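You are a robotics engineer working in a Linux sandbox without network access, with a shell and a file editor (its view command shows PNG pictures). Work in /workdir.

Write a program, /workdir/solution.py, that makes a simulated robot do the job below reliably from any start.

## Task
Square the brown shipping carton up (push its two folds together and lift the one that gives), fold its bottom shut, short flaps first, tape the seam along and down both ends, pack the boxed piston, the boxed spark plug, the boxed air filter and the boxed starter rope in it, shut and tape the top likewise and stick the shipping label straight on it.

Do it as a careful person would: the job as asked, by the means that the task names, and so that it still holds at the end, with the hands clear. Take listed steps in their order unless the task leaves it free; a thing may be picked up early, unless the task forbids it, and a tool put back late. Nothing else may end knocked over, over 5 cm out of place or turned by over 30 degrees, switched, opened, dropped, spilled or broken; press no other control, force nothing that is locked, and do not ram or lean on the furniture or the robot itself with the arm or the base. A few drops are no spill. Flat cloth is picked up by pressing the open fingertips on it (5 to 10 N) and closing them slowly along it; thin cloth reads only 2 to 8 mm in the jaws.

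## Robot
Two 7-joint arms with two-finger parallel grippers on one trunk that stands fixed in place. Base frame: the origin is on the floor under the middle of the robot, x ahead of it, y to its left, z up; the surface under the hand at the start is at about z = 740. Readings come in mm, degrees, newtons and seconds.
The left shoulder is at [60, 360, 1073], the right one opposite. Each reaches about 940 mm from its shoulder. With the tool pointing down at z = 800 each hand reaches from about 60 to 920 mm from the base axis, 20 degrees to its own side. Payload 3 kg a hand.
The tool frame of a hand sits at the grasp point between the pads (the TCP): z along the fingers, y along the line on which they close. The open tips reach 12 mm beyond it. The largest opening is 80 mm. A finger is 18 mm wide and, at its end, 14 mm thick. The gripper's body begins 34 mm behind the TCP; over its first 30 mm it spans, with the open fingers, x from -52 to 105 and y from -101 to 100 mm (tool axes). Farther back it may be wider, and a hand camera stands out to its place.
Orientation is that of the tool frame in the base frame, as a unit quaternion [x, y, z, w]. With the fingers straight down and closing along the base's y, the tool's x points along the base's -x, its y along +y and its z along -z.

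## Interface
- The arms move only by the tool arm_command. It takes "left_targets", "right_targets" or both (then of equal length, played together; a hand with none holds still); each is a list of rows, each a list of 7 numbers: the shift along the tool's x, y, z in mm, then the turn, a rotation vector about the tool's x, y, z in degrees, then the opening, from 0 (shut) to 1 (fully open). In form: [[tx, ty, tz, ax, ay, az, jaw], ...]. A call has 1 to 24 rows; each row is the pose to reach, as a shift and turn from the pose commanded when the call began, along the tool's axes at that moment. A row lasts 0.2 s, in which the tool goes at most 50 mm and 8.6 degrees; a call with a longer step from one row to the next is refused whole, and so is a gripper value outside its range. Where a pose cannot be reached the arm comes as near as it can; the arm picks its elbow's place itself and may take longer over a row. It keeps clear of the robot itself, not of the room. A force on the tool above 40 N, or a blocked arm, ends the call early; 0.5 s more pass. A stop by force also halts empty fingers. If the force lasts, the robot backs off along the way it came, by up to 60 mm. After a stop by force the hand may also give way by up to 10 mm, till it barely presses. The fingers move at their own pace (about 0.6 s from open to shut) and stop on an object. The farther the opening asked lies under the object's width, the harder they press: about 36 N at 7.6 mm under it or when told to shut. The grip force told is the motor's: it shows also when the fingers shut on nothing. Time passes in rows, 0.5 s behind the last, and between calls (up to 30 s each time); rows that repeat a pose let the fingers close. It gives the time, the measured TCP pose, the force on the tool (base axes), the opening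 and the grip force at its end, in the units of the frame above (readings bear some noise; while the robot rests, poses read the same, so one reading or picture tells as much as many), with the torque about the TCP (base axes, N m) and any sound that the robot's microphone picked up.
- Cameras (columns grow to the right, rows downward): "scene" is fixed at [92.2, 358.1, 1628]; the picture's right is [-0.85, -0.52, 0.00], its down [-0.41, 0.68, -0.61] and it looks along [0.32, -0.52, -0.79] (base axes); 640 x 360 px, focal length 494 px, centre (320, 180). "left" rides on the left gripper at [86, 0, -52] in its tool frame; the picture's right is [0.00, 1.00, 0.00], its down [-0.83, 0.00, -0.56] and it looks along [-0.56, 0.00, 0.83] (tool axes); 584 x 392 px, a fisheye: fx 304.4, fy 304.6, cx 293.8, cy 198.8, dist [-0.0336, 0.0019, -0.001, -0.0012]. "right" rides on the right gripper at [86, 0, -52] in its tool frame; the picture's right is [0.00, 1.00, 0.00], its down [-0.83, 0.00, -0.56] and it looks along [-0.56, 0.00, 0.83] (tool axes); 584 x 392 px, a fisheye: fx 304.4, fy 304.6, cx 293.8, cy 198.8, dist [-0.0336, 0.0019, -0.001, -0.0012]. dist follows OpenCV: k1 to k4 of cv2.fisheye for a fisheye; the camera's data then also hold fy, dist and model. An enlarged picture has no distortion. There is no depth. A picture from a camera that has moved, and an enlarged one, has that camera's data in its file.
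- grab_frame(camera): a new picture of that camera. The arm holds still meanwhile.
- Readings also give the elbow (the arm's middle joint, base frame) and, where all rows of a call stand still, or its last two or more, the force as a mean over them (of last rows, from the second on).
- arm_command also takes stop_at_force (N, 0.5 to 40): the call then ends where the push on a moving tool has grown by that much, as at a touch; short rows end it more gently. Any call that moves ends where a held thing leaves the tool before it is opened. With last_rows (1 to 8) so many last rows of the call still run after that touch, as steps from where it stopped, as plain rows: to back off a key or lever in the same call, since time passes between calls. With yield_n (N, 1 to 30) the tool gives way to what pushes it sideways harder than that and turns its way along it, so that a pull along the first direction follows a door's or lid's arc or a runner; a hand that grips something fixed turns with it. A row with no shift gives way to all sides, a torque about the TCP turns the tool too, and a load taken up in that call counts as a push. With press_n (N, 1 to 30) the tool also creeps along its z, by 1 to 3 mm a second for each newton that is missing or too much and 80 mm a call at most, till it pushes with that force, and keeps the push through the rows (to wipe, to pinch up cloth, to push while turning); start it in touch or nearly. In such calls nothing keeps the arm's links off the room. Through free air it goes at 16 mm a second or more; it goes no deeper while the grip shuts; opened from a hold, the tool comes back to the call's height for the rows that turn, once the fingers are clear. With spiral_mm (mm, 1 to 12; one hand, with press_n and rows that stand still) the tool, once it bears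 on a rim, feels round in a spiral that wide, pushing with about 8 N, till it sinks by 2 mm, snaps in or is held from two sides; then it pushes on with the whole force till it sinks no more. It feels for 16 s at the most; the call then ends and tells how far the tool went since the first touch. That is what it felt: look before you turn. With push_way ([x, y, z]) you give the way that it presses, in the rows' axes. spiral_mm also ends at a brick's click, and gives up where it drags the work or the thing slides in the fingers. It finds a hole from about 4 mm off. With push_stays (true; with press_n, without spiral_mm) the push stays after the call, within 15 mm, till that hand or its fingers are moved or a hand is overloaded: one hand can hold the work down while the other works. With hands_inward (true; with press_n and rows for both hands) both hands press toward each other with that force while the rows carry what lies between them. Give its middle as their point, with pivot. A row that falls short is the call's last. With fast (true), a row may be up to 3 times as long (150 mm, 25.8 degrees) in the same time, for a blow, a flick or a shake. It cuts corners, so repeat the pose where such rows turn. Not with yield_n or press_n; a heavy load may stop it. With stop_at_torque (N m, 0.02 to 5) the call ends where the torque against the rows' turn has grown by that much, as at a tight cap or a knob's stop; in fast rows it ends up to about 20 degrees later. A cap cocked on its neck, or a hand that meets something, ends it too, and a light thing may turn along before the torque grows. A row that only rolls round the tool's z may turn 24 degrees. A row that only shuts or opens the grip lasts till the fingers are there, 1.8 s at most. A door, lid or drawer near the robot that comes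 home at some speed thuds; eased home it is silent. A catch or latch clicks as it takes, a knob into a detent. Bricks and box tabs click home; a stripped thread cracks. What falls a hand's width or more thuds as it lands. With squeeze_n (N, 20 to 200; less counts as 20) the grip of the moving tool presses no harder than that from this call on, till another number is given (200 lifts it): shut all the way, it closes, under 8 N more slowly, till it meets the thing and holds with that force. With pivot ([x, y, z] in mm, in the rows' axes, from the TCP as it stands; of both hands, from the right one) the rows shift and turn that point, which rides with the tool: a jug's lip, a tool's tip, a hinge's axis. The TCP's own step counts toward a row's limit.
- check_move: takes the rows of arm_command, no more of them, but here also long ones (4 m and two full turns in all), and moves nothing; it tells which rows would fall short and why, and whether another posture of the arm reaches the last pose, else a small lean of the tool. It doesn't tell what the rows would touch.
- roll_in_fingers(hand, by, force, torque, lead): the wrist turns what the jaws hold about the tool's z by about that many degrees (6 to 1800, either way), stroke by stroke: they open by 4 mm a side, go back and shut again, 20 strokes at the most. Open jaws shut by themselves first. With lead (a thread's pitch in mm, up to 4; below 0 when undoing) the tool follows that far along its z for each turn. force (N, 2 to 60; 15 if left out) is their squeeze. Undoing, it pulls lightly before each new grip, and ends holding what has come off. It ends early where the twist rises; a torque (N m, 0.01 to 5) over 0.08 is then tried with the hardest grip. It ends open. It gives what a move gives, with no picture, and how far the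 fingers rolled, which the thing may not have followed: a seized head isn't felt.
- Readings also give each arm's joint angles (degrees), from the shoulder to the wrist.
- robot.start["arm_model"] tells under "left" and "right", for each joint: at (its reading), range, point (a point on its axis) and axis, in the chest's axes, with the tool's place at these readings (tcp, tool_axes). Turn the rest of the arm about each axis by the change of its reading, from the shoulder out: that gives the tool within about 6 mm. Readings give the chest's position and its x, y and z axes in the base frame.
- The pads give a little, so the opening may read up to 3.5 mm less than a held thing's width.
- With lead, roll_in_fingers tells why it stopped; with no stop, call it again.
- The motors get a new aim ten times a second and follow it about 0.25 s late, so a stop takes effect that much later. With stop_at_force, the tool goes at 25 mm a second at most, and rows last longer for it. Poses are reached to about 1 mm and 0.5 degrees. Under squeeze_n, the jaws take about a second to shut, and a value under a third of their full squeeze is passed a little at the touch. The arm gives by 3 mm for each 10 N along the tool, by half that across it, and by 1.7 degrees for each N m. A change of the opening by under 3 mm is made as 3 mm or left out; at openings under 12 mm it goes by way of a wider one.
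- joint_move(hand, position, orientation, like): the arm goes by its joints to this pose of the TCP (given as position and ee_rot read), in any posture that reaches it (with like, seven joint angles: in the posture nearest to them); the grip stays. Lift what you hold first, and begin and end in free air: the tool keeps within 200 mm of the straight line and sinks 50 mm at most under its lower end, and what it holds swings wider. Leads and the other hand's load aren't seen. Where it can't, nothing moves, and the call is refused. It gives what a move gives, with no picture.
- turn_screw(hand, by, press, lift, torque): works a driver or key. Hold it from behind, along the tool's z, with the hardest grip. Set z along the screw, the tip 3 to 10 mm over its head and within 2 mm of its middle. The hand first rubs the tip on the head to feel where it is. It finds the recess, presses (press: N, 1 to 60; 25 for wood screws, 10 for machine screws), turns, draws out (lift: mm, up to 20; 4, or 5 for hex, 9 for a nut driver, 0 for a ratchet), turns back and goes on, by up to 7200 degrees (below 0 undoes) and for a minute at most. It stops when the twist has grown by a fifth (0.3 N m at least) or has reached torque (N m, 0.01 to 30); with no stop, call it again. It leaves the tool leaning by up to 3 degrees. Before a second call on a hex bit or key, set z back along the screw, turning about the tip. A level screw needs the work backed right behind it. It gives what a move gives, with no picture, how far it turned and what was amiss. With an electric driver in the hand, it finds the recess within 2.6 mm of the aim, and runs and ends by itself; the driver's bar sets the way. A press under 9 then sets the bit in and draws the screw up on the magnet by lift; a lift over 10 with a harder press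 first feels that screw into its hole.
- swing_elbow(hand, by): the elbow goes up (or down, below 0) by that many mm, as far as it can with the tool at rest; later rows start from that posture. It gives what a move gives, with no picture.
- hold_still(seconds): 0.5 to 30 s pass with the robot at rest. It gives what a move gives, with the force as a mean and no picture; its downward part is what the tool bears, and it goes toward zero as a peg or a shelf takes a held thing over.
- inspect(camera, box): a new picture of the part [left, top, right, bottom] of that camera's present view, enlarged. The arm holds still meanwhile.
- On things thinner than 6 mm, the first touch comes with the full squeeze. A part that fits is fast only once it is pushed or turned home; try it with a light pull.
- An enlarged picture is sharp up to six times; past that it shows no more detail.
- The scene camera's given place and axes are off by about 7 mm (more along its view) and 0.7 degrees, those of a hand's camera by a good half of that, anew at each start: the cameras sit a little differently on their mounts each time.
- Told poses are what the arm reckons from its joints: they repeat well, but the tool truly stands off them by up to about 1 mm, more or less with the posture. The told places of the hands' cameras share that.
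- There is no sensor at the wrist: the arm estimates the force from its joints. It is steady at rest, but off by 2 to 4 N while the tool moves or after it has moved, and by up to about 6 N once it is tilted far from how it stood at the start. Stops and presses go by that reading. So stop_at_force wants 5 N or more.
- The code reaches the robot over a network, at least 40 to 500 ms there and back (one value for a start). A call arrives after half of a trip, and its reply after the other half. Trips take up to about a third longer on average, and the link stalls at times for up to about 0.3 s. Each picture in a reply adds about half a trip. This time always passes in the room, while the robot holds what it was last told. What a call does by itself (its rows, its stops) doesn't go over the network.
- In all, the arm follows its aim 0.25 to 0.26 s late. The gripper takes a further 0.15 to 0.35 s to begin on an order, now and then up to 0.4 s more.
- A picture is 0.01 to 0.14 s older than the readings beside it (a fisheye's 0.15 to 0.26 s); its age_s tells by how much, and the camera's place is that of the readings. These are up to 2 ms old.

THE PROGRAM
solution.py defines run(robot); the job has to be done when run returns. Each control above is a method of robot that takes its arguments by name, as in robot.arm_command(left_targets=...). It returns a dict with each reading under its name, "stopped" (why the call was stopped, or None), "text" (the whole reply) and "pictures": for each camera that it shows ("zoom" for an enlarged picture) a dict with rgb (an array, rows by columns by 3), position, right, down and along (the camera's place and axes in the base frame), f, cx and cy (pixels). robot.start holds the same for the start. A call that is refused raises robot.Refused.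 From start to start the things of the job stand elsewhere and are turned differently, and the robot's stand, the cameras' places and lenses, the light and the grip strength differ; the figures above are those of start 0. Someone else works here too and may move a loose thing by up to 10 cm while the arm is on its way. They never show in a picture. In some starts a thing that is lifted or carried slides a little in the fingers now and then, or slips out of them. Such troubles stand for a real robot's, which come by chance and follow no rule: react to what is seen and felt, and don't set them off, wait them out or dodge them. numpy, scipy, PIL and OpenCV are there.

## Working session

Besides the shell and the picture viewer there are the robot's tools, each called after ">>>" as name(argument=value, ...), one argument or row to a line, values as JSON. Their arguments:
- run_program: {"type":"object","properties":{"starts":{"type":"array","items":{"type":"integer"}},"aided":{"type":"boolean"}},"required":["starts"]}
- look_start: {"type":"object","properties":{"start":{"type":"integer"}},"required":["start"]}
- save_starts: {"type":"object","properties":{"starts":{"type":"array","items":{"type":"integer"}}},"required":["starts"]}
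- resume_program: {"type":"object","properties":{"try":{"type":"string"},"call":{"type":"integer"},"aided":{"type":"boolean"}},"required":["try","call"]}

Start 0 reads:
time: 0.0
left_position: [593.5, 308.9, 1082.5]
left_ee_rot: [-0.001, 1.0, 0.0, 0.0]
left_wrist_force: [0.0, 0.0, 0.0]
left_torque: [0.0, 0.0, 0.0]
left_gripper_width: 80.1
left_finger_force: 0.1
left_joint angles: [4.2, -2.4, 1.3, 119.7, 0.1, 62.7, 5.5]
left_elbow: [128.9, 352.9, 1392.1]
right_position: [585.3, -170.5, 998.4]
right_ee_rot: [0.0, 1.0, 0.0, 0.0]
right_wrist_force: [0.0, 0.0, 0.0]
right_torque: [0.0, 0.0, 0.0]
right_gripper_width: 80.1
right_finger_force: 0.1
right_joint angles: [14.7, 6.4, 5.2, 121.8, -0.7, 51.9, 20.3]
right_elbow: [170.9, -323.0, 1378.0]
chest position: [0.1, -0.0, 1072.9]
chest axes: [[1.0, 0.0004, 0.0], [-0.0004, 1.0, 0.0], [0.0, 0.0, 1.0]]
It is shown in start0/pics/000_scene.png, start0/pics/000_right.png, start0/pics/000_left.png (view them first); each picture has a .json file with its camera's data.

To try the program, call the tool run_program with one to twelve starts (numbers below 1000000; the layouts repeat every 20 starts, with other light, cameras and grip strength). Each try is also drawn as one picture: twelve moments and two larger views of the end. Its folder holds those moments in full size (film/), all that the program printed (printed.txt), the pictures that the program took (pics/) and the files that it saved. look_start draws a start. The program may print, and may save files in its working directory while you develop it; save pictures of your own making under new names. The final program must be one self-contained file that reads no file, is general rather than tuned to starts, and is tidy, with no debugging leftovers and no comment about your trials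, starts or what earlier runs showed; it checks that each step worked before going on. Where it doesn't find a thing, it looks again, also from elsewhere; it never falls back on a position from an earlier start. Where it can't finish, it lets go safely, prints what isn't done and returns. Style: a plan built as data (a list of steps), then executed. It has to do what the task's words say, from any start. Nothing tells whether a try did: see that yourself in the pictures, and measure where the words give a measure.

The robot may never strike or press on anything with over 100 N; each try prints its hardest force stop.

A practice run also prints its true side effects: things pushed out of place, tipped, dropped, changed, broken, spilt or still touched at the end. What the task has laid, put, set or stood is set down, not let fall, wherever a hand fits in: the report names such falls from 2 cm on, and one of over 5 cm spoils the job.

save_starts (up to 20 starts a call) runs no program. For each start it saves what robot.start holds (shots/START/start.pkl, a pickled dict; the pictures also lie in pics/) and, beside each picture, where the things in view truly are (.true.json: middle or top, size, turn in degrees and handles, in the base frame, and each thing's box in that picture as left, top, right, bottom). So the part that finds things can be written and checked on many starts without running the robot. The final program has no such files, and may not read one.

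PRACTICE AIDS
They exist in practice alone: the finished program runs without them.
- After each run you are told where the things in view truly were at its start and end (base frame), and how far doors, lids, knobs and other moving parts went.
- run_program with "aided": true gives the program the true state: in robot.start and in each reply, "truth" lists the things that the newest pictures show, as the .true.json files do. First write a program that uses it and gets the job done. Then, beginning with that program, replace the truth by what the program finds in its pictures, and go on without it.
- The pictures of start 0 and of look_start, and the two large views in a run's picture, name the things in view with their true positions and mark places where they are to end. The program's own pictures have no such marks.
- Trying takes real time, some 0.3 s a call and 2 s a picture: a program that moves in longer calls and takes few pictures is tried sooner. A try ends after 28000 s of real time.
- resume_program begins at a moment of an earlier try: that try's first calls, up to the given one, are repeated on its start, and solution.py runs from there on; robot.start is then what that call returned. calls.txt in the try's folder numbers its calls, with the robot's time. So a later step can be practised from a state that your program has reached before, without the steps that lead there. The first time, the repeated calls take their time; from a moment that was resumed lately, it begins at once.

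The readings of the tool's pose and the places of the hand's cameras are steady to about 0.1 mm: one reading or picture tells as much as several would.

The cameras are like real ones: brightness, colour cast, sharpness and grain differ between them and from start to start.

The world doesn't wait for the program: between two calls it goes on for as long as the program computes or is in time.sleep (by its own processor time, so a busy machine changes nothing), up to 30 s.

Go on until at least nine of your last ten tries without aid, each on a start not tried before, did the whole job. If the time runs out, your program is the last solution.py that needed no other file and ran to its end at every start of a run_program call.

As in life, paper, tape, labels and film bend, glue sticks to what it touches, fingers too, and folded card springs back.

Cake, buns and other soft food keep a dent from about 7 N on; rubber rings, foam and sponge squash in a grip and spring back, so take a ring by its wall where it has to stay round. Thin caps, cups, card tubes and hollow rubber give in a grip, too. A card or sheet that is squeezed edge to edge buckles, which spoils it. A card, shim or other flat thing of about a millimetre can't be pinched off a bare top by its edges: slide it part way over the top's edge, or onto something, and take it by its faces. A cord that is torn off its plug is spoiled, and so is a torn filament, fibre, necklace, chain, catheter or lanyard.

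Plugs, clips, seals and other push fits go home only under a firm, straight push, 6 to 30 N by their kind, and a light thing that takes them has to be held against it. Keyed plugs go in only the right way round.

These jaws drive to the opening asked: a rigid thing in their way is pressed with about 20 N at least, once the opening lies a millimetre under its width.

```bash
cd /workdir; ls -laR . | head -50; cat start0/pics/*.json; nproc; free -g; python3 -V
```

```text
.:
total 16
drwxr-xr-x  4 agent agent 4096 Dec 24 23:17 .
drwxr-xr-x 22 root  root  4096 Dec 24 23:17 ..
drwxr-xr-x  2 agent agent 4096 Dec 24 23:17 pics
drwxr-xr-x  3 agent agent 4096 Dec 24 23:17 start0

./pics:
total 8
drwxr-xr-x 2 agent agent 4096 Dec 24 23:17 .
drwxr-xr-x 4 agent agent 4096 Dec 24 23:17 ..

./start0:
total 12
drwxr-xr-x 3 agent agent 4096 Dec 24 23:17 .
drwxr-xr-x 4 agent agent 4096 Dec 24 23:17 ..
drwxr-xr-x 2 agent agent 4096 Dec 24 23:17 pics

./start0/pics:
total 928
drwxr-xr-x 2 agent agent   4096 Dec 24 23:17 .
drwxr-xr-x 3 agent agent   4096 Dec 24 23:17 ..
-rw-r--r-- 1 agent agent    270 Jan  1  1970 000_left.json
-rw-r--r-- 1 agent agent 294183 Jan  1  1970 000_left.png
-rw-r--r-- 1 agent agent    271 Jan  1  1970 000_right.json
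-rw-r--r-- 1 agent agent 300910 Jan  1  1970 000_right.png
-rw-r--r-- 1 agent agent    194 Jan  1  1970 000_scene.json
-rw-r--r-- 1 agent agent 330876 Jan  1  1970 000_scene.png
{"position": [507.6, 308.8, 1133.1], "right": [-0.0016, 1.0, 0.0003], "down": [0.8271, 0.0012, 0.5621], "along": [0.5621, 0.0012, -0.8271], "f": 304.4, "cx": 293.8, "cy": 198.8, "fy": 304.6, "dist": [-0.0336, 0.0019, -0.001, -0.0012], "model": "fisheye", "age_s": 0.241}{"position": [499.0, -171.0, 1050.7], "right": [-0.0009, 1.0, 0.0002], "down": [0.8273, 0.0006, 0.5617], "along": [0.5617, 0.0007, -0.8273], "f": 304.4, "cx": 293.8, "cy": 198.8, "fy": 304.6, "dist": [-0.0336, 0.0019, -0.001, -0.0012], "model": "fisheye", "age_s": 0.199}{"position": [92.2, 358.1, 1628.0], "right": [-0.8537, -0.5208, 0.0], "down": [-0.4139, 0.6784, -0.6071], "along": [0.3162, -0.5182, -0.7946], "f": 494.5, "cx": 320.0, "cy": 180.0, "age_s": 0.1}2
               total        used        free      shared  buff/cache   available
Mem:               3           0           3           0           0           3
Swap:              0           0           0
Python 3.13.15
```

View /workdir/start0/pics/000_scene.png

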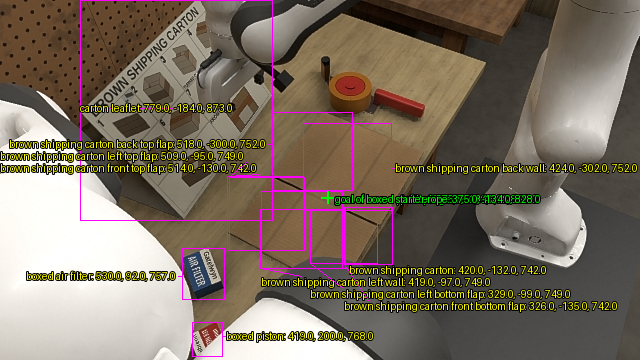

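View /workdir/start0/pics/000_right.png

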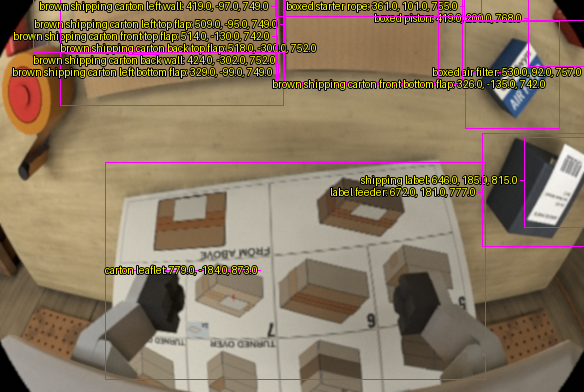

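View /workdir/start0/pics/000_left.png

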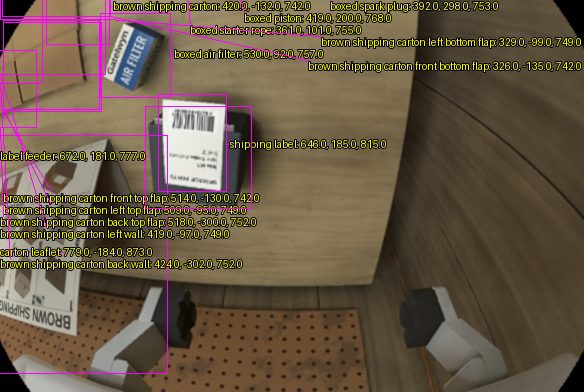

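>>> save_starts(
  starts=[0,1,2,3,4,5,6,7,8,9,10,11,12,13,14,15,16,17,18,19],
)

```text
shots/0: start.pkl, pics/000_scene.true.json, pics/000_right.true.json, pics/000_left.true.json
shots/1: start.pkl, pics/000_scene.true.json, pics/000_right.true.json, pics/000_left.true.json
shots/2: start.pkl, pics/000_scene.true.json, pics/000_right.true.json, pics/000_left.true.json
shots/3: start.pkl, pics/000_scene.true.json, pics/000_right.true.json, pics/000_left.true.json
shots/4: start.pkl, pics/000_scene.true.json, pics/000_right.true.json, pics/000_left.true.json
shots/5: start.pkl, pics/000_scene.true.json, pics/000_right.true.json, pics/000_left.true.json
shots/6: start.pkl, pics/000_scene.true.json, pics/000_right.true.json, pics/000_left.true.json
shots/7: start.pkl, pics/000_scene.true.json, pics/000_right.true.json, pics/000_left.true.json
shots/8: start.pkl, pics/000_scene.true.json, pics/000_right.true.json, pics/000_left.true.json
shots/9: start.pkl, pics/000_scene.true.json, pics/000_right.true.json, pics/000_left.true.json
shots/10: start.pkl, pics/000_scene.true.json, pics/000_right.true.json, pics/000_left.true.json
shots/11: start.pkl, pics/000_scene.true.json, pics/000_right.true.json, pics/000_left.true.json
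shots/12: start.pkl, pics/000_scene.true.json, pics/000_right.true.json, pics/000_left.true.json
shots/13: start.pkl, pics/000_scene.true.json, pics/000_right.true.json, pics/000_left.true.json
shots/14: start.pkl, pics/000_scene.true.json, pics/000_right.true.json, pics/000_left.true.json
shots/15: start.pkl, pics/000_scene.true.json, pics/000_right.true.json, pics/000_left.true.json
shots/16: start.pkl, pics/000_scene.true.json, pics/000_right.true.json, pics/000_left.true.json
shots/17: start.pkl, pics/000_scene.true.json, pics/000_right.true.json, pics/000_left.true.json
shots/18: start.pkl, pics/000_scene.true.json, pics/000_right.true.json, pics/000_left.true.json
shots/19: start.pkl, pics/000_scene.true.json, pics/000_right.true.json, pics/000_left.true.json
```

>>> look_start(
  start=1,
)

```text
time: 0.0
left_position: [460.9, 269.5, 1000.4]
left_ee_rot: [-0.001, 1.0, 0.0, 0.0]
left_wrist_force: [0.0, 0.0, 0.0]
left_torque: [0.0, 0.0, 0.0]
left_gripper_width: 80.0
left_finger_force: 0.1
left_joint angles: [6.5, -18.2, 6.2, 149.4, 2.6, 48.7, 10.8]
left_elbow: [38.0, 353.0, 1398.9]
right_position: [542.0, -219.5, 1029.9]
right_ee_rot: [-0.002, 1.0, 0.0, 0.0]
right_wrist_force: [0.0, 0.0, 0.0]
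right_torque: [0.0, 0.0, 0.0]
right_gripper_width: 80.0
right_finger_force: 0.0
right_joint angles: [10.9, -5.0, 5.3, 130.8, 0.5, 54.2, 15.7]
right_elbow: [111.8, -341.8, 1395.0]
chest position: [0.2, -0.0, 1072.9]
chest axes: [[1.0, 0.0004, 0.0], [-0.0004, 1.0, 0.0], [0.0, 0.0, 1.0]]
pictures: runs/002_start1/pics/000_scene.png, runs/002_start1/pics/000_right.png, runs/002_start1/pics/000_left.png
```

```bash
cd /workdir; ls shots/0 shots/0/pics; python3 -c "
import json
for c in ['scene','right','left']:
    d=json.load(open(f'shots/0/pics/000_{c}.true.json'))
    print(c, type(d))
    for t in (d if isinstance(d,list) else d.items()):
        print('  ',t)
"
python3 -c "
import pickle
d=pickle.load(open('shots/0/start.pkl','rb'))
for k,v in d.items():
    if k=='pictures':
        for c,p in v.items(): print(c,{a:(b.shape if hasattr(b,'shape') and a=='rgb' else b) for a,b in p.items()})
    else: print(k,':',v)
"
```

```text
shots/0:
pics
start.pkl

shots/0/pics:
000_left.json
000_left.png
000_left.true.json
000_right.json
000_right.png
000_right.true.json
000_scene.json
000_scene.png
000_scene.true.json
scene <class 'dict'>
   ('time_s', 0.0)
   ('things', [{'name': 'brown shipping carton', 'centre': [420.0, -132.0, 742.0], 'size': [240.0, 101.0, 4.0], 'yaw': -89.0, 'tilt': 0, 'foot_top_z': [740.0, 743.0], 'box': [260, 209, 345, 268]}, {'name': 'boxed piston', 'centre': [419.0, 200.0, 768.0], 'size': [52.0, 52.0, 56.0], 'yaw': -29.0, 'tilt': 0, 'foot_top_z': [740.0, 796.0], 'box': [192, 322, 222, 356]}, {'name': 'brown shipping carton inside', 'top': [375.0, -134.0, 828.0], 'size': [228.0, 158.0], 'yaw': -89.0}, {'name': 'boxed spark plug', 'centre': [392.0, 298.0, 753.0], 'size': [86.0, 26.0, 26.0], 'yaw': 90.0, 'tilt': 0, 'foot_top_z': [740.0, 766.0]}, {'name': 'boxed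 air filter', 'centre': [530.0, 92.0, 757.0], 'size': [80.0, 54.0, 34.0], 'yaw': 147.0, 'tilt': 0, 'foot_top_z': [740.0, 774.0], 'box': [182, 248, 224, 299]}, {'name': 'boxed starter rope', 'centre': [361.0, 101.0, 755.0], 'size': [50.0, 75.0, 30.0], 'yaw': -157.0, 'tilt': 0, 'foot_top_z': [740.0, 770.0]}, {'name': 'shipping label', 'centre': [646.0, 185.0, 815.0], 'size': [76.0, 114.0, 0.0], 'yaw': -99.0, 'tilt': 0, 'foot_top_z': [814.0, 816.0]}, {'name': 'carton leaflet', 'centre': [779.0, -184.0, 873.0], 'size': [420.0, 193.0, 265.0], 'yaw': -82.0, 'tilt': 0, 'foot_top_z': [740.0, 1005.0], 'box': [80, 0, 272, 220]}, {'name': 'brown shipping carton front top flap', 'centre': [514.0, -130.0, 742.0], 'handles': [[549.0, -129.0, 742.0]], 'moves': 'turns', 'axis': [0.02, -1.0, 0.0], 'pivot': [471.0, -131.0, 742.0], 'now': 0.0, 'shut_open': [90.0, 0.0], 'box': [227, 176, 303, 250]}, {'name': 'brown shipping carton left top flap', 'centre': [509.0, -95.0, 749.0], 'handles': [[544.0, -94.0, 749.0]], 'moves': 'turns', 'axis': [-0.02, 1.0, -0.03], 'pivot': [466.0, -96.0, 749.0], 'now': 0.0, 'shut_open': [90.0, 0.0], 'box': [229, 177, 304, 250]}, {'name': 'brown shipping carton back top flap', 'centre': [518.0, -300.0, 752.0], 'handles': [[553.0, -299.0, 752.0]], 'moves': 'turns', 'axis': [-0.02, 1.0, 0.0], 'pivot': [475.0, -301.0, 752.0], 'now': 0.0, 'shut_open': [90.0, 0.0], 'box': [272, 112, 352, 190]}, {'name': 'brown shipping carton left wall', 'centre': [419.0, -97.0, 749.0], 'moves': 'turns', 'axis': [-1.0, -0.02, 0.0], 'pivot': [421.0, -182.0, 750.0], 'now': 2.0, 'shut_open': [90.0, 0.0], 'box': [261, 191, 342, 268]}, {'name': 'brown shipping carton back wall', 'centre': [424.0, -302.0, 752.0], 'moves': 'turns', 'axis': [-1.0, -0.02, 0.0], 'pivot': [427.0, -422.0, 750.0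], 'now': 178.0, 'shut_open': [90.0, 0.0], 'box': [303, 123, 391, 210]}, {'name': 'label feeder', 'centre': [672.0, 181.0, 777.0], 'size': [120.0, 118.0, 75.0], 'yaw': -99.0, 'tilt': 0, 'foot_top_z': [740.0, 815.0]}, {'name': 'brown shipping carton left bottom flap', 'centre': [329.0, -99.0, 749.0], 'handles': [[295.0, -128.0, 750.0]], 'moves': 'turns', 'axis': [0.02, -1.0, 0.03], 'pivot': [373.0, -98.0, 749.0], 'now': 0.0, 'shut_open': [90.0, 0.0], 'box': [310, 210, 377, 263]}, {'name': 'brown shipping carton front bottom flap', 'centre': [326.0, -135.0, 742.0], 'handles': [[291.0, -96.0, 742.0]], 'moves': 'turns', 'axis': [-0.02, 1.0, 0.0], 'pivot': [369.0, -134.0, 742.0], 'now': 0.0, 'shut_open': [90.0, 0.0], 'box': [344, 207, 392, 264]}])
right <class 'dict'>
   ('time_s', 0.0)
   ('things', [{'name': 'brown shipping carton', 'centre': [420.0, -132.0, 742.0], 'size': [240.0, 101.0, 4.0], 'yaw': -89.0, 'tilt': 0, 'foot_top_z': [740.0, 743.0]}, {'name': 'boxed piston', 'centre': [419.0, 200.0, 768.0], 'size': [52.0, 52.0, 56.0], 'yaw': -29.0, 'tilt': 0, 'foot_top_z': [740.0, 796.0], 'box': [528, -34, 604, 66]}, {'name': 'brown shipping carton inside', 'top': [375.0, -134.0, 828.0], 'size': [228.0, 158.0], 'yaw': -89.0}, {'name': 'boxed spark plug', 'centre': [392.0, 298.0, 753.0], 'size': [86.0, 26.0, 26.0], 'yaw': 90.0, 'tilt': 0, 'foot_top_z': [740.0, 766.0]}, {'name': 'boxed air filter', 'centre': [530.0, 92.0, 757.0], 'size': [80.0, 54.0, 34.0], 'yaw': 147.0, 'tilt': 0, 'foot_top_z': [740.0, 774.0], 'box': [465, 21, 559, 128]}, {'name': 'boxed starter rope', 'centre': [361.0, 101.0, 755.0], 'size': [50.0, 75.0, 30.0], 'yaw': -157.0, 'tilt': 0, 'foot_top_z': [740.0, 770.0], 'box': [464, -99, 588, 20]}, {'name': 'shipping label', 'centre': [646.0, 185.0, 815.0], 'size':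 [76.0, 114.0, 0.0], 'yaw': -99.0, 'tilt': 0, 'foot_top_z': [814.0, 816.0], 'box': [524, 137, 590, 227]}, {'name': 'carton leaflet', 'centre': [779.0, -184.0, 873.0], 'size': [420.0, 193.0, 265.0], 'yaw': -82.0, 'tilt': 0, 'foot_top_z': [740.0, 1005.0], 'box': [105, 162, 485, 379]}, {'name': 'brown shipping carton front top flap', 'centre': [514.0, -130.0, 742.0], 'handles': [[549.0, -129.0, 742.0]], 'moves': 'turns', 'axis': [0.02, -1.0, 0.0], 'pivot': [471.0, -131.0, 742.0], 'now': 0.0, 'shut_open': [90.0, 0.0], 'box': [276, -9, 438, 82]}, {'name': 'brown shipping carton left top flap', 'centre': [509.0, -95.0, 749.0], 'handles': [[544.0, -94.0, 749.0]], 'moves': 'turns', 'axis': [-0.02, 1.0, -0.03], 'pivot': [466.0, -96.0, 749.0], 'now': 0.0, 'shut_open': [90.0, 0.0], 'box': [284, -16, 462, 84]}, {'name': 'brown shipping carton back top flap', 'centre': [518.0, -300.0, 752.0], 'handles': [[553.0, -299.0, 752.0]], 'moves': 'turns', 'axis': [-0.02, 1.0, 0.0], 'pivot': [475.0, -301.0, 752.0], 'now': 0.0, 'shut_open': [90.0, 0.0], 'box': [60, -9, 283, 105]}, {'name': 'brown shipping carton left wall', 'centre': [419.0, -97.0, 749.0], 'moves': 'turns', 'axis': [-1.0, -0.02, 0.0], 'pivot': [421.0, -182.0, 750.0], 'now': 2.0, 'shut_open': [90.0, 0.0], 'box': [275, -96, 481, 16]}, {'name': 'brown shipping carton back wall', 'centre': [424.0, -302.0, 752.0], 'moves': 'turns', 'axis': [-1.0, -0.02, 0.0], 'pivot': [427.0, -422.0, 750.0], 'now': 178.0, 'shut_open': [90.0, 0.0], 'box': [33, -98, 285, 52]}, {'name': 'label feeder', 'centre': [672.0, 181.0, 777.0], 'size': [120.0, 118.0, 75.0], 'yaw': -99.0, 'tilt': 0, 'foot_top_z': [740.0, 815.0], 'box': [482, 133, 585, 246]}, {'name': 'brown shipping carton left bottom flap', 'centre': [329.0, -99.0, 749.0], 'handles': [[295.0, -128.0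, 750.0]], 'moves': 'turns', 'axis': [0.02, -1.0, 0.03], 'pivot': [373.0, -98.0, 749.0], 'now': 0.0, 'shut_open': [90.0, 0.0], 'box': [279, -131, 466, -64]}, {'name': 'brown shipping carton front bottom flap', 'centre': [326.0, -135.0, 742.0], 'handles': [[291.0, -96.0, 742.0]], 'moves': 'turns', 'axis': [-0.02, 1.0, 0.0], 'pivot': [369.0, -134.0, 742.0], 'now': 0.0, 'shut_open': [90.0, 0.0], 'box': [272, -131, 285, -95]}])
left <class 'dict'>
   ('time_s', 0.0)
   ('things', [{'name': 'brown shipping carton', 'centre': [420.0, -132.0, 742.0], 'size': [240.0, 101.0, 4.0], 'yaw': -89.0, 'tilt': 0, 'foot_top_z': [740.0, 743.0], 'box': [46, -43, 109, 44]}, {'name': 'boxed piston', 'centre': [419.0, 200.0, 768.0], 'size': [52.0, 52.0, 56.0], 'yaw': -29.0, 'tilt': 0, 'foot_top_z': [740.0, 796.0], 'box': [159, -74, 240, -2]}, {'name': 'brown shipping carton inside', 'top': [375.0, -134.0, 828.0], 'size': [228.0, 158.0], 'yaw': -89.0}, {'name': 'boxed spark plug', 'centre': [392.0, 298.0, 753.0], 'size': [86.0, 26.0, 26.0], 'yaw': 90.0, 'tilt': 0, 'foot_top_z': [740.0, 766.0], 'box': [245, -73, 326, -49]}, {'name': 'boxed air filter', 'centre': [530.0, 92.0, 757.0], 'size': [80.0, 54.0, 34.0], 'yaw': 147.0, 'tilt': 0, 'foot_top_z': [740.0, 774.0], 'box': [100, 13, 170, 97]}, {'name': 'boxed starter rope', 'centre': [361.0, 101.0, 755.0], 'size': [50.0, 75.0, 30.0], 'yaw': -157.0, 'tilt': 0, 'foot_top_z': [740.0, 770.0], 'box': [84, -98, 186, -14]}, {'name': 'shipping label', 'centre': [646.0, 185.0, 815.0], 'size': [76.0, 114.0, 0.0], 'yaw': -99.0, 'tilt': 0, 'foot_top_z': [814.0, 816.0], 'box': [158, 94, 226, 191]}, {'name': 'carton leaflet', 'centre': [779.0, -184.0, 873.0], 'size': [420.0, 193.0, 265.0], 'yaw': -82.0, 'tilt': 0, 'foot_top_z': [740.0, 1005.0], 'box': [-34, 135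, 167, 373]}, {'name': 'brown shipping carton front top flap', 'centre': [514.0, -130.0, 742.0], 'handles': [[549.0, -129.0, 742.0]], 'moves': 'turns', 'axis': [0.02, -1.0, 0.0], 'pivot': [471.0, -131.0, 742.0], 'now': 0.0, 'shut_open': [90.0, 0.0], 'box': [3, 22, 101, 111]}, {'name': 'brown shipping carton left top flap', 'centre': [509.0, -95.0, 749.0], 'handles': [[544.0, -94.0, 749.0]], 'moves': 'turns', 'axis': [-0.02, 1.0, -0.03], 'pivot': [466.0, -96.0, 749.0], 'now': 0.0, 'shut_open': [90.0, 0.0], 'box': [3, 20, 99, 109]}, {'name': 'brown shipping carton back top flap', 'centre': [518.0, -300.0, 752.0], 'handles': [[553.0, -299.0, 752.0]], 'moves': 'turns', 'axis': [-0.02, 1.0, 0.0], 'pivot': [475.0, -301.0, 752.0], 'now': 0.0, 'shut_open': [90.0, 0.0], 'box': [-30, 50, 36, 127]}, {'name': 'brown shipping carton left wall', 'centre': [419.0, -97.0, 749.0], 'moves': 'turns', 'axis': [-1.0, -0.02, 0.0], 'pivot': [421.0, -182.0, 750.0], 'now': 2.0, 'shut_open': [90.0, 0.0], 'box': [-12, -40, 105, 74]}, {'name': 'brown shipping carton back wall', 'centre': [424.0, -302.0, 752.0], 'moves': 'turns', 'axis': [-1.0, -0.02, 0.0], 'pivot': [427.0, -422.0, 750.0], 'now': 178.0, 'shut_open': [90.0, 0.0], 'box': [-21, -11, 42, 83]}, {'name': 'label feeder', 'centre': [672.0, 181.0, 777.0], 'size': [120.0, 118.0, 75.0], 'yaw': -99.0, 'tilt': 0, 'foot_top_z': [740.0, 815.0], 'box': [145, 106, 251, 208]}, {'name': 'brown shipping carton left bottom flap', 'centre': [329.0, -99.0, 749.0], 'handles': [[295.0, -128.0, 750.0]], 'moves': 'turns', 'axis': [0.02, -1.0, 0.03], 'pivot': [373.0, -98.0, 749.0], 'now': 0.0, 'shut_open': [90.0, 0.0], 'box': [0, -87, 109, 19]}, {'name': 'brown shipping carton front bottom flap', 'centre': [326.0, -135.0, 742.0], 'handles': [[291.0, -96.0, 742.0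]], 'moves': 'turns', 'axis': [-0.02, 1.0, 0.0], 'pivot': [369.0, -134.0, 742.0], 'now': 0.0, 'shut_open': [90.0, 0.0], 'box': [2, -88, 110, 16]}])
stopped : None
text : time: 0.0
left_position: [593.5, 308.9, 1082.5]
left_ee_rot: [-0.001, 1.0, 0.0, 0.0]
left_wrist_force: [0.0, 0.0, 0.0]
left_torque: [0.0, 0.0, 0.0]
left_gripper_width: 80.1
left_finger_force: 0.1
left_joint angles: [4.2, -2.4, 1.3, 119.7, 0.1, 62.7, 5.5]
left_elbow: [128.9, 352.9, 1392.1]
right_position: [585.3, -170.5, 998.4]
right_ee_rot: [0.0, 1.0, 0.0, 0.0]
right_wrist_force: [0.0, 0.0, 0.0]
right_torque: [0.0, 0.0, 0.0]
right_gripper_width: 80.1
right_finger_force: 0.1
right_joint angles: [14.7, 6.4, 5.2, 121.8, -0.7, 51.9, 20.3]
right_elbow: [170.9, -323.0, 1378.0]
chest position: [0.1, -0.0, 1072.9]
chest axes: [[1.0, 0.0004, 0.0], [-0.0004, 1.0, 0.0], [0.0, 0.0, 1.0]]
time : 0.0
left_position : [593.5, 308.9, 1082.5]
left_ee_rot : [-0.001, 1.0, 0.0, 0.0]
left_wrist_force : [0.0, 0.0, 0.0]
left_torque : [0.0, 0.0, 0.0]
left_gripper_width : 80.1
left_finger_force : 0.1
left_joint angles : [4.2, -2.4, 1.3, 119.7, 0.1, 62.7, 5.5]
left_elbow : [128.9, 352.9, 1392.1]
right_position : [585.3, -170.5, 998.4]
right_ee_rot : [0.0, 1.0, 0.0, 0.0]
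right_wrist_force : [0.0, 0.0, 0.0]
right_torque : [0.0, 0.0, 0.0]
right_gripper_width : 80.1
right_finger_force : 0.1
right_joint angles : [14.7, 6.4, 5.2, 121.8, -0.7, 51.9, 20.3]
right_elbow : [170.9, -323.0, 1378.0]
chest position : [0.1, -0.0, 1072.9]
chest axes : [[1.0, 0.0004, 0.0], [-0.0004, 1.0, 0.0], [0.0, 0.0, 1.0]]
scene {'position': array([  92.2,  358.1, 1628. ]), 'right': array([-0.8537, -0.5208,  0.    ]), 'down': array([-0.4139,  0.6784, -0.6071]), 'along': array([ 0.3162, -0.5182, -0.7946]), 'f': 494.5, 'cx': 320.0, 'cy': 180.0, 'age_s': 0.1, 'rgb': (360, 640, 3)}
right {'position': array([ 499. , -171. , 1050.7]), 'right': array([-9.e-04,  1.e+00,  2.e-04]), 'down': array([8.273e-01, 6.000e-04, 5.617e-01]), 'along': array([ 5.617e-01,  7.000e-04, -8.273e-01]), 'f': 304.4, 'cx': 293.8, 'cy': 198.8, 'fy': 304.6, 'dist': array([-0.0336,  0.0019, -0.001 , -0.0012]), 'model': 'fisheye', 'age_s': 0.199, 'rgb': (392, 584, 3)}
left {'position': array([ 507.6,  308.8, 1133.1]), 'right': array([-1.6e-03,  1.0e+00,  3.0e-04]), 'down': array([0.8271, 0.0012, 0.5621]), 'along': array([ 0.5621,  0.0012, -0.8271]), 'f': 304.4, 'cx': 293.8, 'cy': 198.8, 'fy': 304.6, 'dist': array([-0.0336,  0.0019, -0.001 , -0.0012]), 'model': 'fisheye', 'age_s': 0.241, 'rgb': (392, 584, 3)}
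arm_model : {'left': {'at': [4.18, -2.44, 1.28, 119.73, 0.06, 62.67, 5.47], 'range': [[-164.0, 164.0], [-99.0, 99.0], [-164.0, 164.0], [6.0, 174.0], [-164.0, 164.0], [-33.0, 179.0], [-209.0, 119.0]], 'point': [[60.0, 360.0, 0.0], [60.0, 360.0, 0.0], [46.6, 361.0, 315.7], [128.7, 353.1, 319.2], [506.0, 317.1, 216.5], [506.0, 317.1, 216.5], [593.7, 308.8, 109.5]], 'axis': [[0.0, 0.0, -1.0], [0.073, 0.9973, 0.0], [0.0424, -0.0031, -0.9991], [0.0952, 0.9955, 0.001], [-0.8847, 0.0842, 0.4585], [0.0947, 0.9955, 0.0], [-0.0006, 0.0001, 1.0]], 'slides': [False, False, False, False, False, False, False], 'tcp': [593.8, 308.8, 9.5], 'tool_axes': [[-1.0, -0.0006, -0.0006], [-0.0006, 1.0, -0.0001], [0.0006, -0.0001, -1.0]]}, 'right': {'at': [14.75, 6.41, 5.18, 121.76, -0.74, 51.86, 20.32], 'range': [[-164.0, 164.0], [-99.0, 99.0], [-164.0, 164.0], [6.0, 174.0], [-164.0, 164.0], [-33.0, 179.0], [-209.0, 119.0]], 'point': [[60.0, -360.0, 0.0], [60.0, -360.0, 0.0], [94.1, -351.0, 314.0], [171.2, -323.0, 304.8], [502.5, -201.3, 132.6], [502.5, -201.3, 132.6], [585.0, -170.7, 25.6]], 'axis': [[0.0, 0.0, 1.0], [-0.2546, 0.9671, 0.0], [0.108, 0.0284, 0.9937], [-0.3402, 0.9403, 0.0101], [0.7374, 0.2735, -0.6176], [-0.3477, 0.9376, 0.0], [0.0, -0.0001, -1.0]], 'slides': [False, False, False, False, False, False, False], 'tcp': [585.0, -170.7, -74.4], 'tool_axes': [[-1.0, -0.0004, 0.0], [-0.0004, 1.0, -0.0001], [0.0, -0.0001, -1.0]]}}
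```

View /workdir/runs/002_start1/pics/000_scene.png

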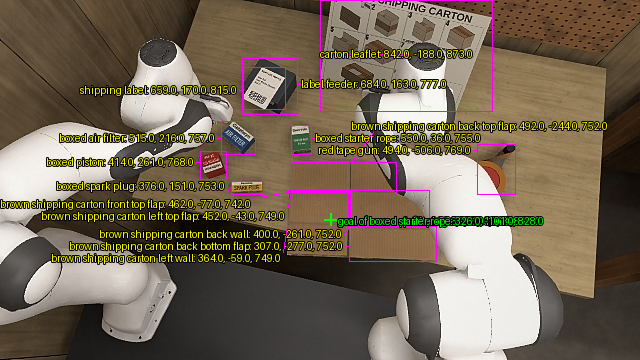

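```bash
cd /workdir; mkdir -p tmp; cat > tmp/mont.py <<'E'
from PIL import Image, ImageDraw
import sys
def mont(files,out,cols=3,scale=1.0,labels=None):
    ims=[Image.open(f).convert('RGB') for f in files]
    w=max(i.width for i in ims);h=max(i.height for i in ims)
    w=int(w*scale);h=int(h*scale)
    rows=(len(ims)+cols-1)//cols
    M=Image.new('RGB',(w*cols,h*rows))
    for k,i in enumerate(ims):
        i=i.resize((int(i.width*scale),int(i.height*scale)),Image.LANCZOS)
        d=ImageDraw.Draw(i); d.text((3,3),labels[k] if labels else files[k].split('/')[-1],fill=(255,255,0))
        M.paste(i,((k%cols)*w,(k//cols)*h))
    M.save(out)
if __name__=='__main__':
    mont(sys.argv[4:],sys.argv[1],int(sys.argv[2]),float(sys.argv[3]))
E
python3 - <<'E'
import sys; sys.path.insert(0,'tmp')
from mont import mont
mont([f'shots/{i}/pics/000_scene.png' for i in range(20)],'tmp/scenes.png',4,0.75,[str(i) for i in range(20)])
import json,pickle
for i in range(20):
    th={}
    for c in ['scene','right','left']:
        for t in json.load(open(f'shots/{i}/pics/000_{c}.true.json'))['things']: th[t['name']]=t
    d=pickle.load(open(f'shots/{i}/start.pkl','rb'))
    s=f"{i}: cam {d['pictures']['scene']['position']} f{d['pictures']['scene']['f']} "
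    for n,k in [('brown shipping carton','C'),('red tape gun','T'),('label feeder','F'),('carton leaflet','L'),('boxed piston','P'),('boxed spark plug','S'),('boxed air filter','A'),('boxed starter rope','R')]:
        if n in th: s+=f"{k}{[int(v) for v in th[n]['centre']]}@{th[n]['yaw']:.0f} "
    print(s)
    if i==1: print(th['red tape gun'])
    print('    ',[ (n.split()[-1],th[n]['size']) for n in th if 'size' in th[n]]) if i<3 else None
E
```

```text
0: cam [  92.2  358.1 1628. ] f494.5 C[420, -132, 742]@-89 F[672, 181, 777]@-99 L[779, -184, 873]@-82 P[419, 200, 768]@-29 S[392, 298, 753]@90 A[530, 92, 757]@147 R[361, 101, 755]@-157 
     [('carton', [240.0, 101.0, 4.0]), ('piston', [52.0, 52.0, 56.0]), ('inside', [228.0, 158.0]), ('plug', [86.0, 26.0, 26.0]), ('filter', [80.0, 54.0, 34.0]), ('rope', [50.0, 75.0, 30.0]), ('label', [76.0, 114.0, 0.0]), ('leaflet', [420.0, 193.0, 265.0]), ('feeder', [120.0, 118.0, 75.0])]
1: cam [  32.4 -141.4 2096.9] f494.5 C[370, -94, 742]@-80 T[494, -506, 769]@2 F[684, 163, 777]@-106 L[842, -188, 873]@-92 P[414, 261, 768]@123 S[376, 151, 753]@-75 A[515, 216, 757]@-117 R[550, 36, 755]@-71 
{'name': 'red tape gun', 'centre': [494.0, -506.0, 769.0], 'size': [307.0, 125.0, 58.0], 'yaw': 2.0, 'tilt': 0, 'foot_top_z': [740.0, 798.0], 'handles': [[401.0, -526.0, 769.0]], 'box': [-35, 169, -26, 232]}
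     [('carton', [240.0, 101.0, 4.0]), ('piston', [52.0, 52.0, 56.0]), ('inside', [228.0, 158.0]), ('plug', [86.0, 26.0, 26.0]), ('filter', [80.0, 54.0, 34.0]), ('rope', [50.0, 75.0, 30.0]), ('label', [76.0, 114.0, 0.0]), ('feeder', [120.0, 118.0, 75.0]), ('leaflet', [420.0, 193.0, 265.0]), ('gun', [307.0, 125.0, 58.0])]
2: cam [ 174.7  -45.6 1791.5] f470.9 C[400, -113, 742]@-81 T[444, -506, 769]@2 F[593, 164, 777]@-97 L[759, -203, 873]@-102 P[337, 72, 768]@-147 S[286, 224, 753]@-74 A[413, 319, 757]@-176 R[450, 114, 755]@18 
     [('carton', [240.0, 101.0, 4.0]), ('piston', [52.0, 52.0, 56.0]), ('inside', [228.0, 158.0]), ('plug', [86.0, 26.0, 26.0]), ('filter', [80.0, 54.0, 34.0]), ('rope', [50.0, 75.0, 30.0]), ('label', [76.0, 114.0, 0.0]), ('feeder', [120.0, 118.0, 75.0]), ('leaflet', [420.0, 193.0, 265.0]), ('gun', [307.0, 125.0, 58.0])]
3: cam [ 154.1  128.2 1743.4] f349.8 C[505, -54, 742]@-82 F[659, 240, 777]@-87 P[410, 161, 768]@-121 S[430, 283, 753]@68 A[533, 198, 757]@-176 R[553, 120, 755]@91 
4: cam [ 383.5  113.9 1796. ] f380.2 C[589, -122, 742]@-97 F[736, 96, 777]@-94 P[440, 63, 768]@103 S[629, 345, 753]@-25 A[636, 242, 757]@171 R[528, 167, 755]@108 
5: cam [  95.  -630.4 1496.2] f494.5 C[390, -67, 742]@-90 F[678, 157, 777]@-54 L[785, -230, 873]@-96 P[473, 143, 768]@-25 S[376, 122, 753]@89 A[414, 241, 757]@-115 R[507, 383, 755]@-95 
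6: cam [ 142.  -817.4 1080.2] f494.5 C[477, -141, 742]@-10 T[544, -506, 769]@2 F[729, 161, 777]@-86 P[421, 69, 768]@-45 S[410, 267, 753]@-120 A[545, 341, 757]@159 R[531, 146, 755]@-133 
7: cam [ 396.7   72.7 1822.4] f375.6 C[630, -45, 742]@-90 F[796, 200, 777]@-90 P[482, 267, 768]@-86 S[600, 364, 753]@-82 A[566, 221, 757]@-174 R[736, 314, 755]@76 
8: cam [ 309.1 -160.6 1791.4] f494.5 C[483, -115, 742]@-98 F[677, 154, 777]@-59 P[358, 124, 768]@-129 S[373, 234, 753]@-138 A[535, 256, 757]@11 R[506, 74, 755]@97 
9: cam [ 384.5  310.8 1811.1] f367.3 C[602, -99, 742]@-119 P[660, 317, 768]@73 S[414, 133, 753]@-86 A[653, 166, 757]@-174 R[535, 155, 755]@61 
10: cam [ 167.7 -930.7 1742.8] f494.5 C[494, -84, 742]@-102 L[827, -256, 873]@-86 P[482, 272, 768]@89 S[484, 361, 753]@-106 A[555, 142, 757]@74 R[447, 157, 755]@-144 
11: cam [ 172.9   61.4 2188.7] f486.6 C[543, 16, 742]@-73 F[691, 260, 777]@-100 L[914, -200, 873]@-87 P[728, 46, 768]@156 S[396, 196, 753]@-42 A[530, 336, 757]@-47 R[552, 210, 755]@-86 
12: cam [ 374.7   48.2 1800.9] f327.7 C[526, -108, 742]@-63 F[758, 156, 777]@-77 P[702, 282, 768]@49 S[425, 104, 753]@106 A[627, 197, 757]@-174 R[506, 104, 755]@100 
13: cam [ 358.2   33.4 1807.2] f424.6 C[580, -95, 742]@-90 F[746, 150, 777]@-90 P[519, 248, 768]@-150 S[625, 142, 753]@-115 A[640, 289, 757]@-136 R[502, 122, 755]@109 
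14: cam [ 136.8   36.  2152.2] f494.5 C[669, -99, 742]@-94 T[594, -506, 769]@2 F[765, 207, 777]@-64 P[445, 160, 768]@167 S[452, 254, 753]@89 A[567, 220, 757]@-159 R[549, 108, 755]@12 
15: cam [ 204.   -52.2 2168.9] f494.5 C[558, -82, 742]@-103 F[785, 183, 777]@-74 P[438, 133, 768]@-67 S[655, 300, 753]@103 A[556, 242, 757]@-158 R[542, 113, 755]@-68 
16: cam [ -86.   262.7 1667. ] f434.9 C[429, -137, 742]@-95 T[494, -506, 769]@2 F[709, 104, 777]@-66 L[807, -297, 873]@-80 P[339, 64, 768]@-28 S[332, 168, 753]@100 A[539, 292, 757]@-178 R[482, 113, 755]@58 
17: cam [ 133.2 -124.2 1784.6] f492.5 C[485, -92, 742]@-84 F[732, 99, 777]@-102 P[475, 125, 768]@-27 S[471, 299, 753]@-166 A[579, 263, 757]@88 R[575, 132, 755]@79 
18: cam [ 107.3 -769.1 1503.1] f494.5 C[547, -132, 742]@-78 F[778, 127, 777]@-95 P[510, 48, 768]@49 S[432, 210, 753]@66 A[686, 247, 757]@5 R[636, 109, 755]@-129 
19: cam [ 202.3  227.4 2142.4] f494.5 C[625, -93, 742]@-107 F[701, 141, 777]@-105 P[496, 128, 768]@58 S[448, 313, 753]@-64 A[547, 308, 757]@109 R[579, 135, 755]@-175 
```

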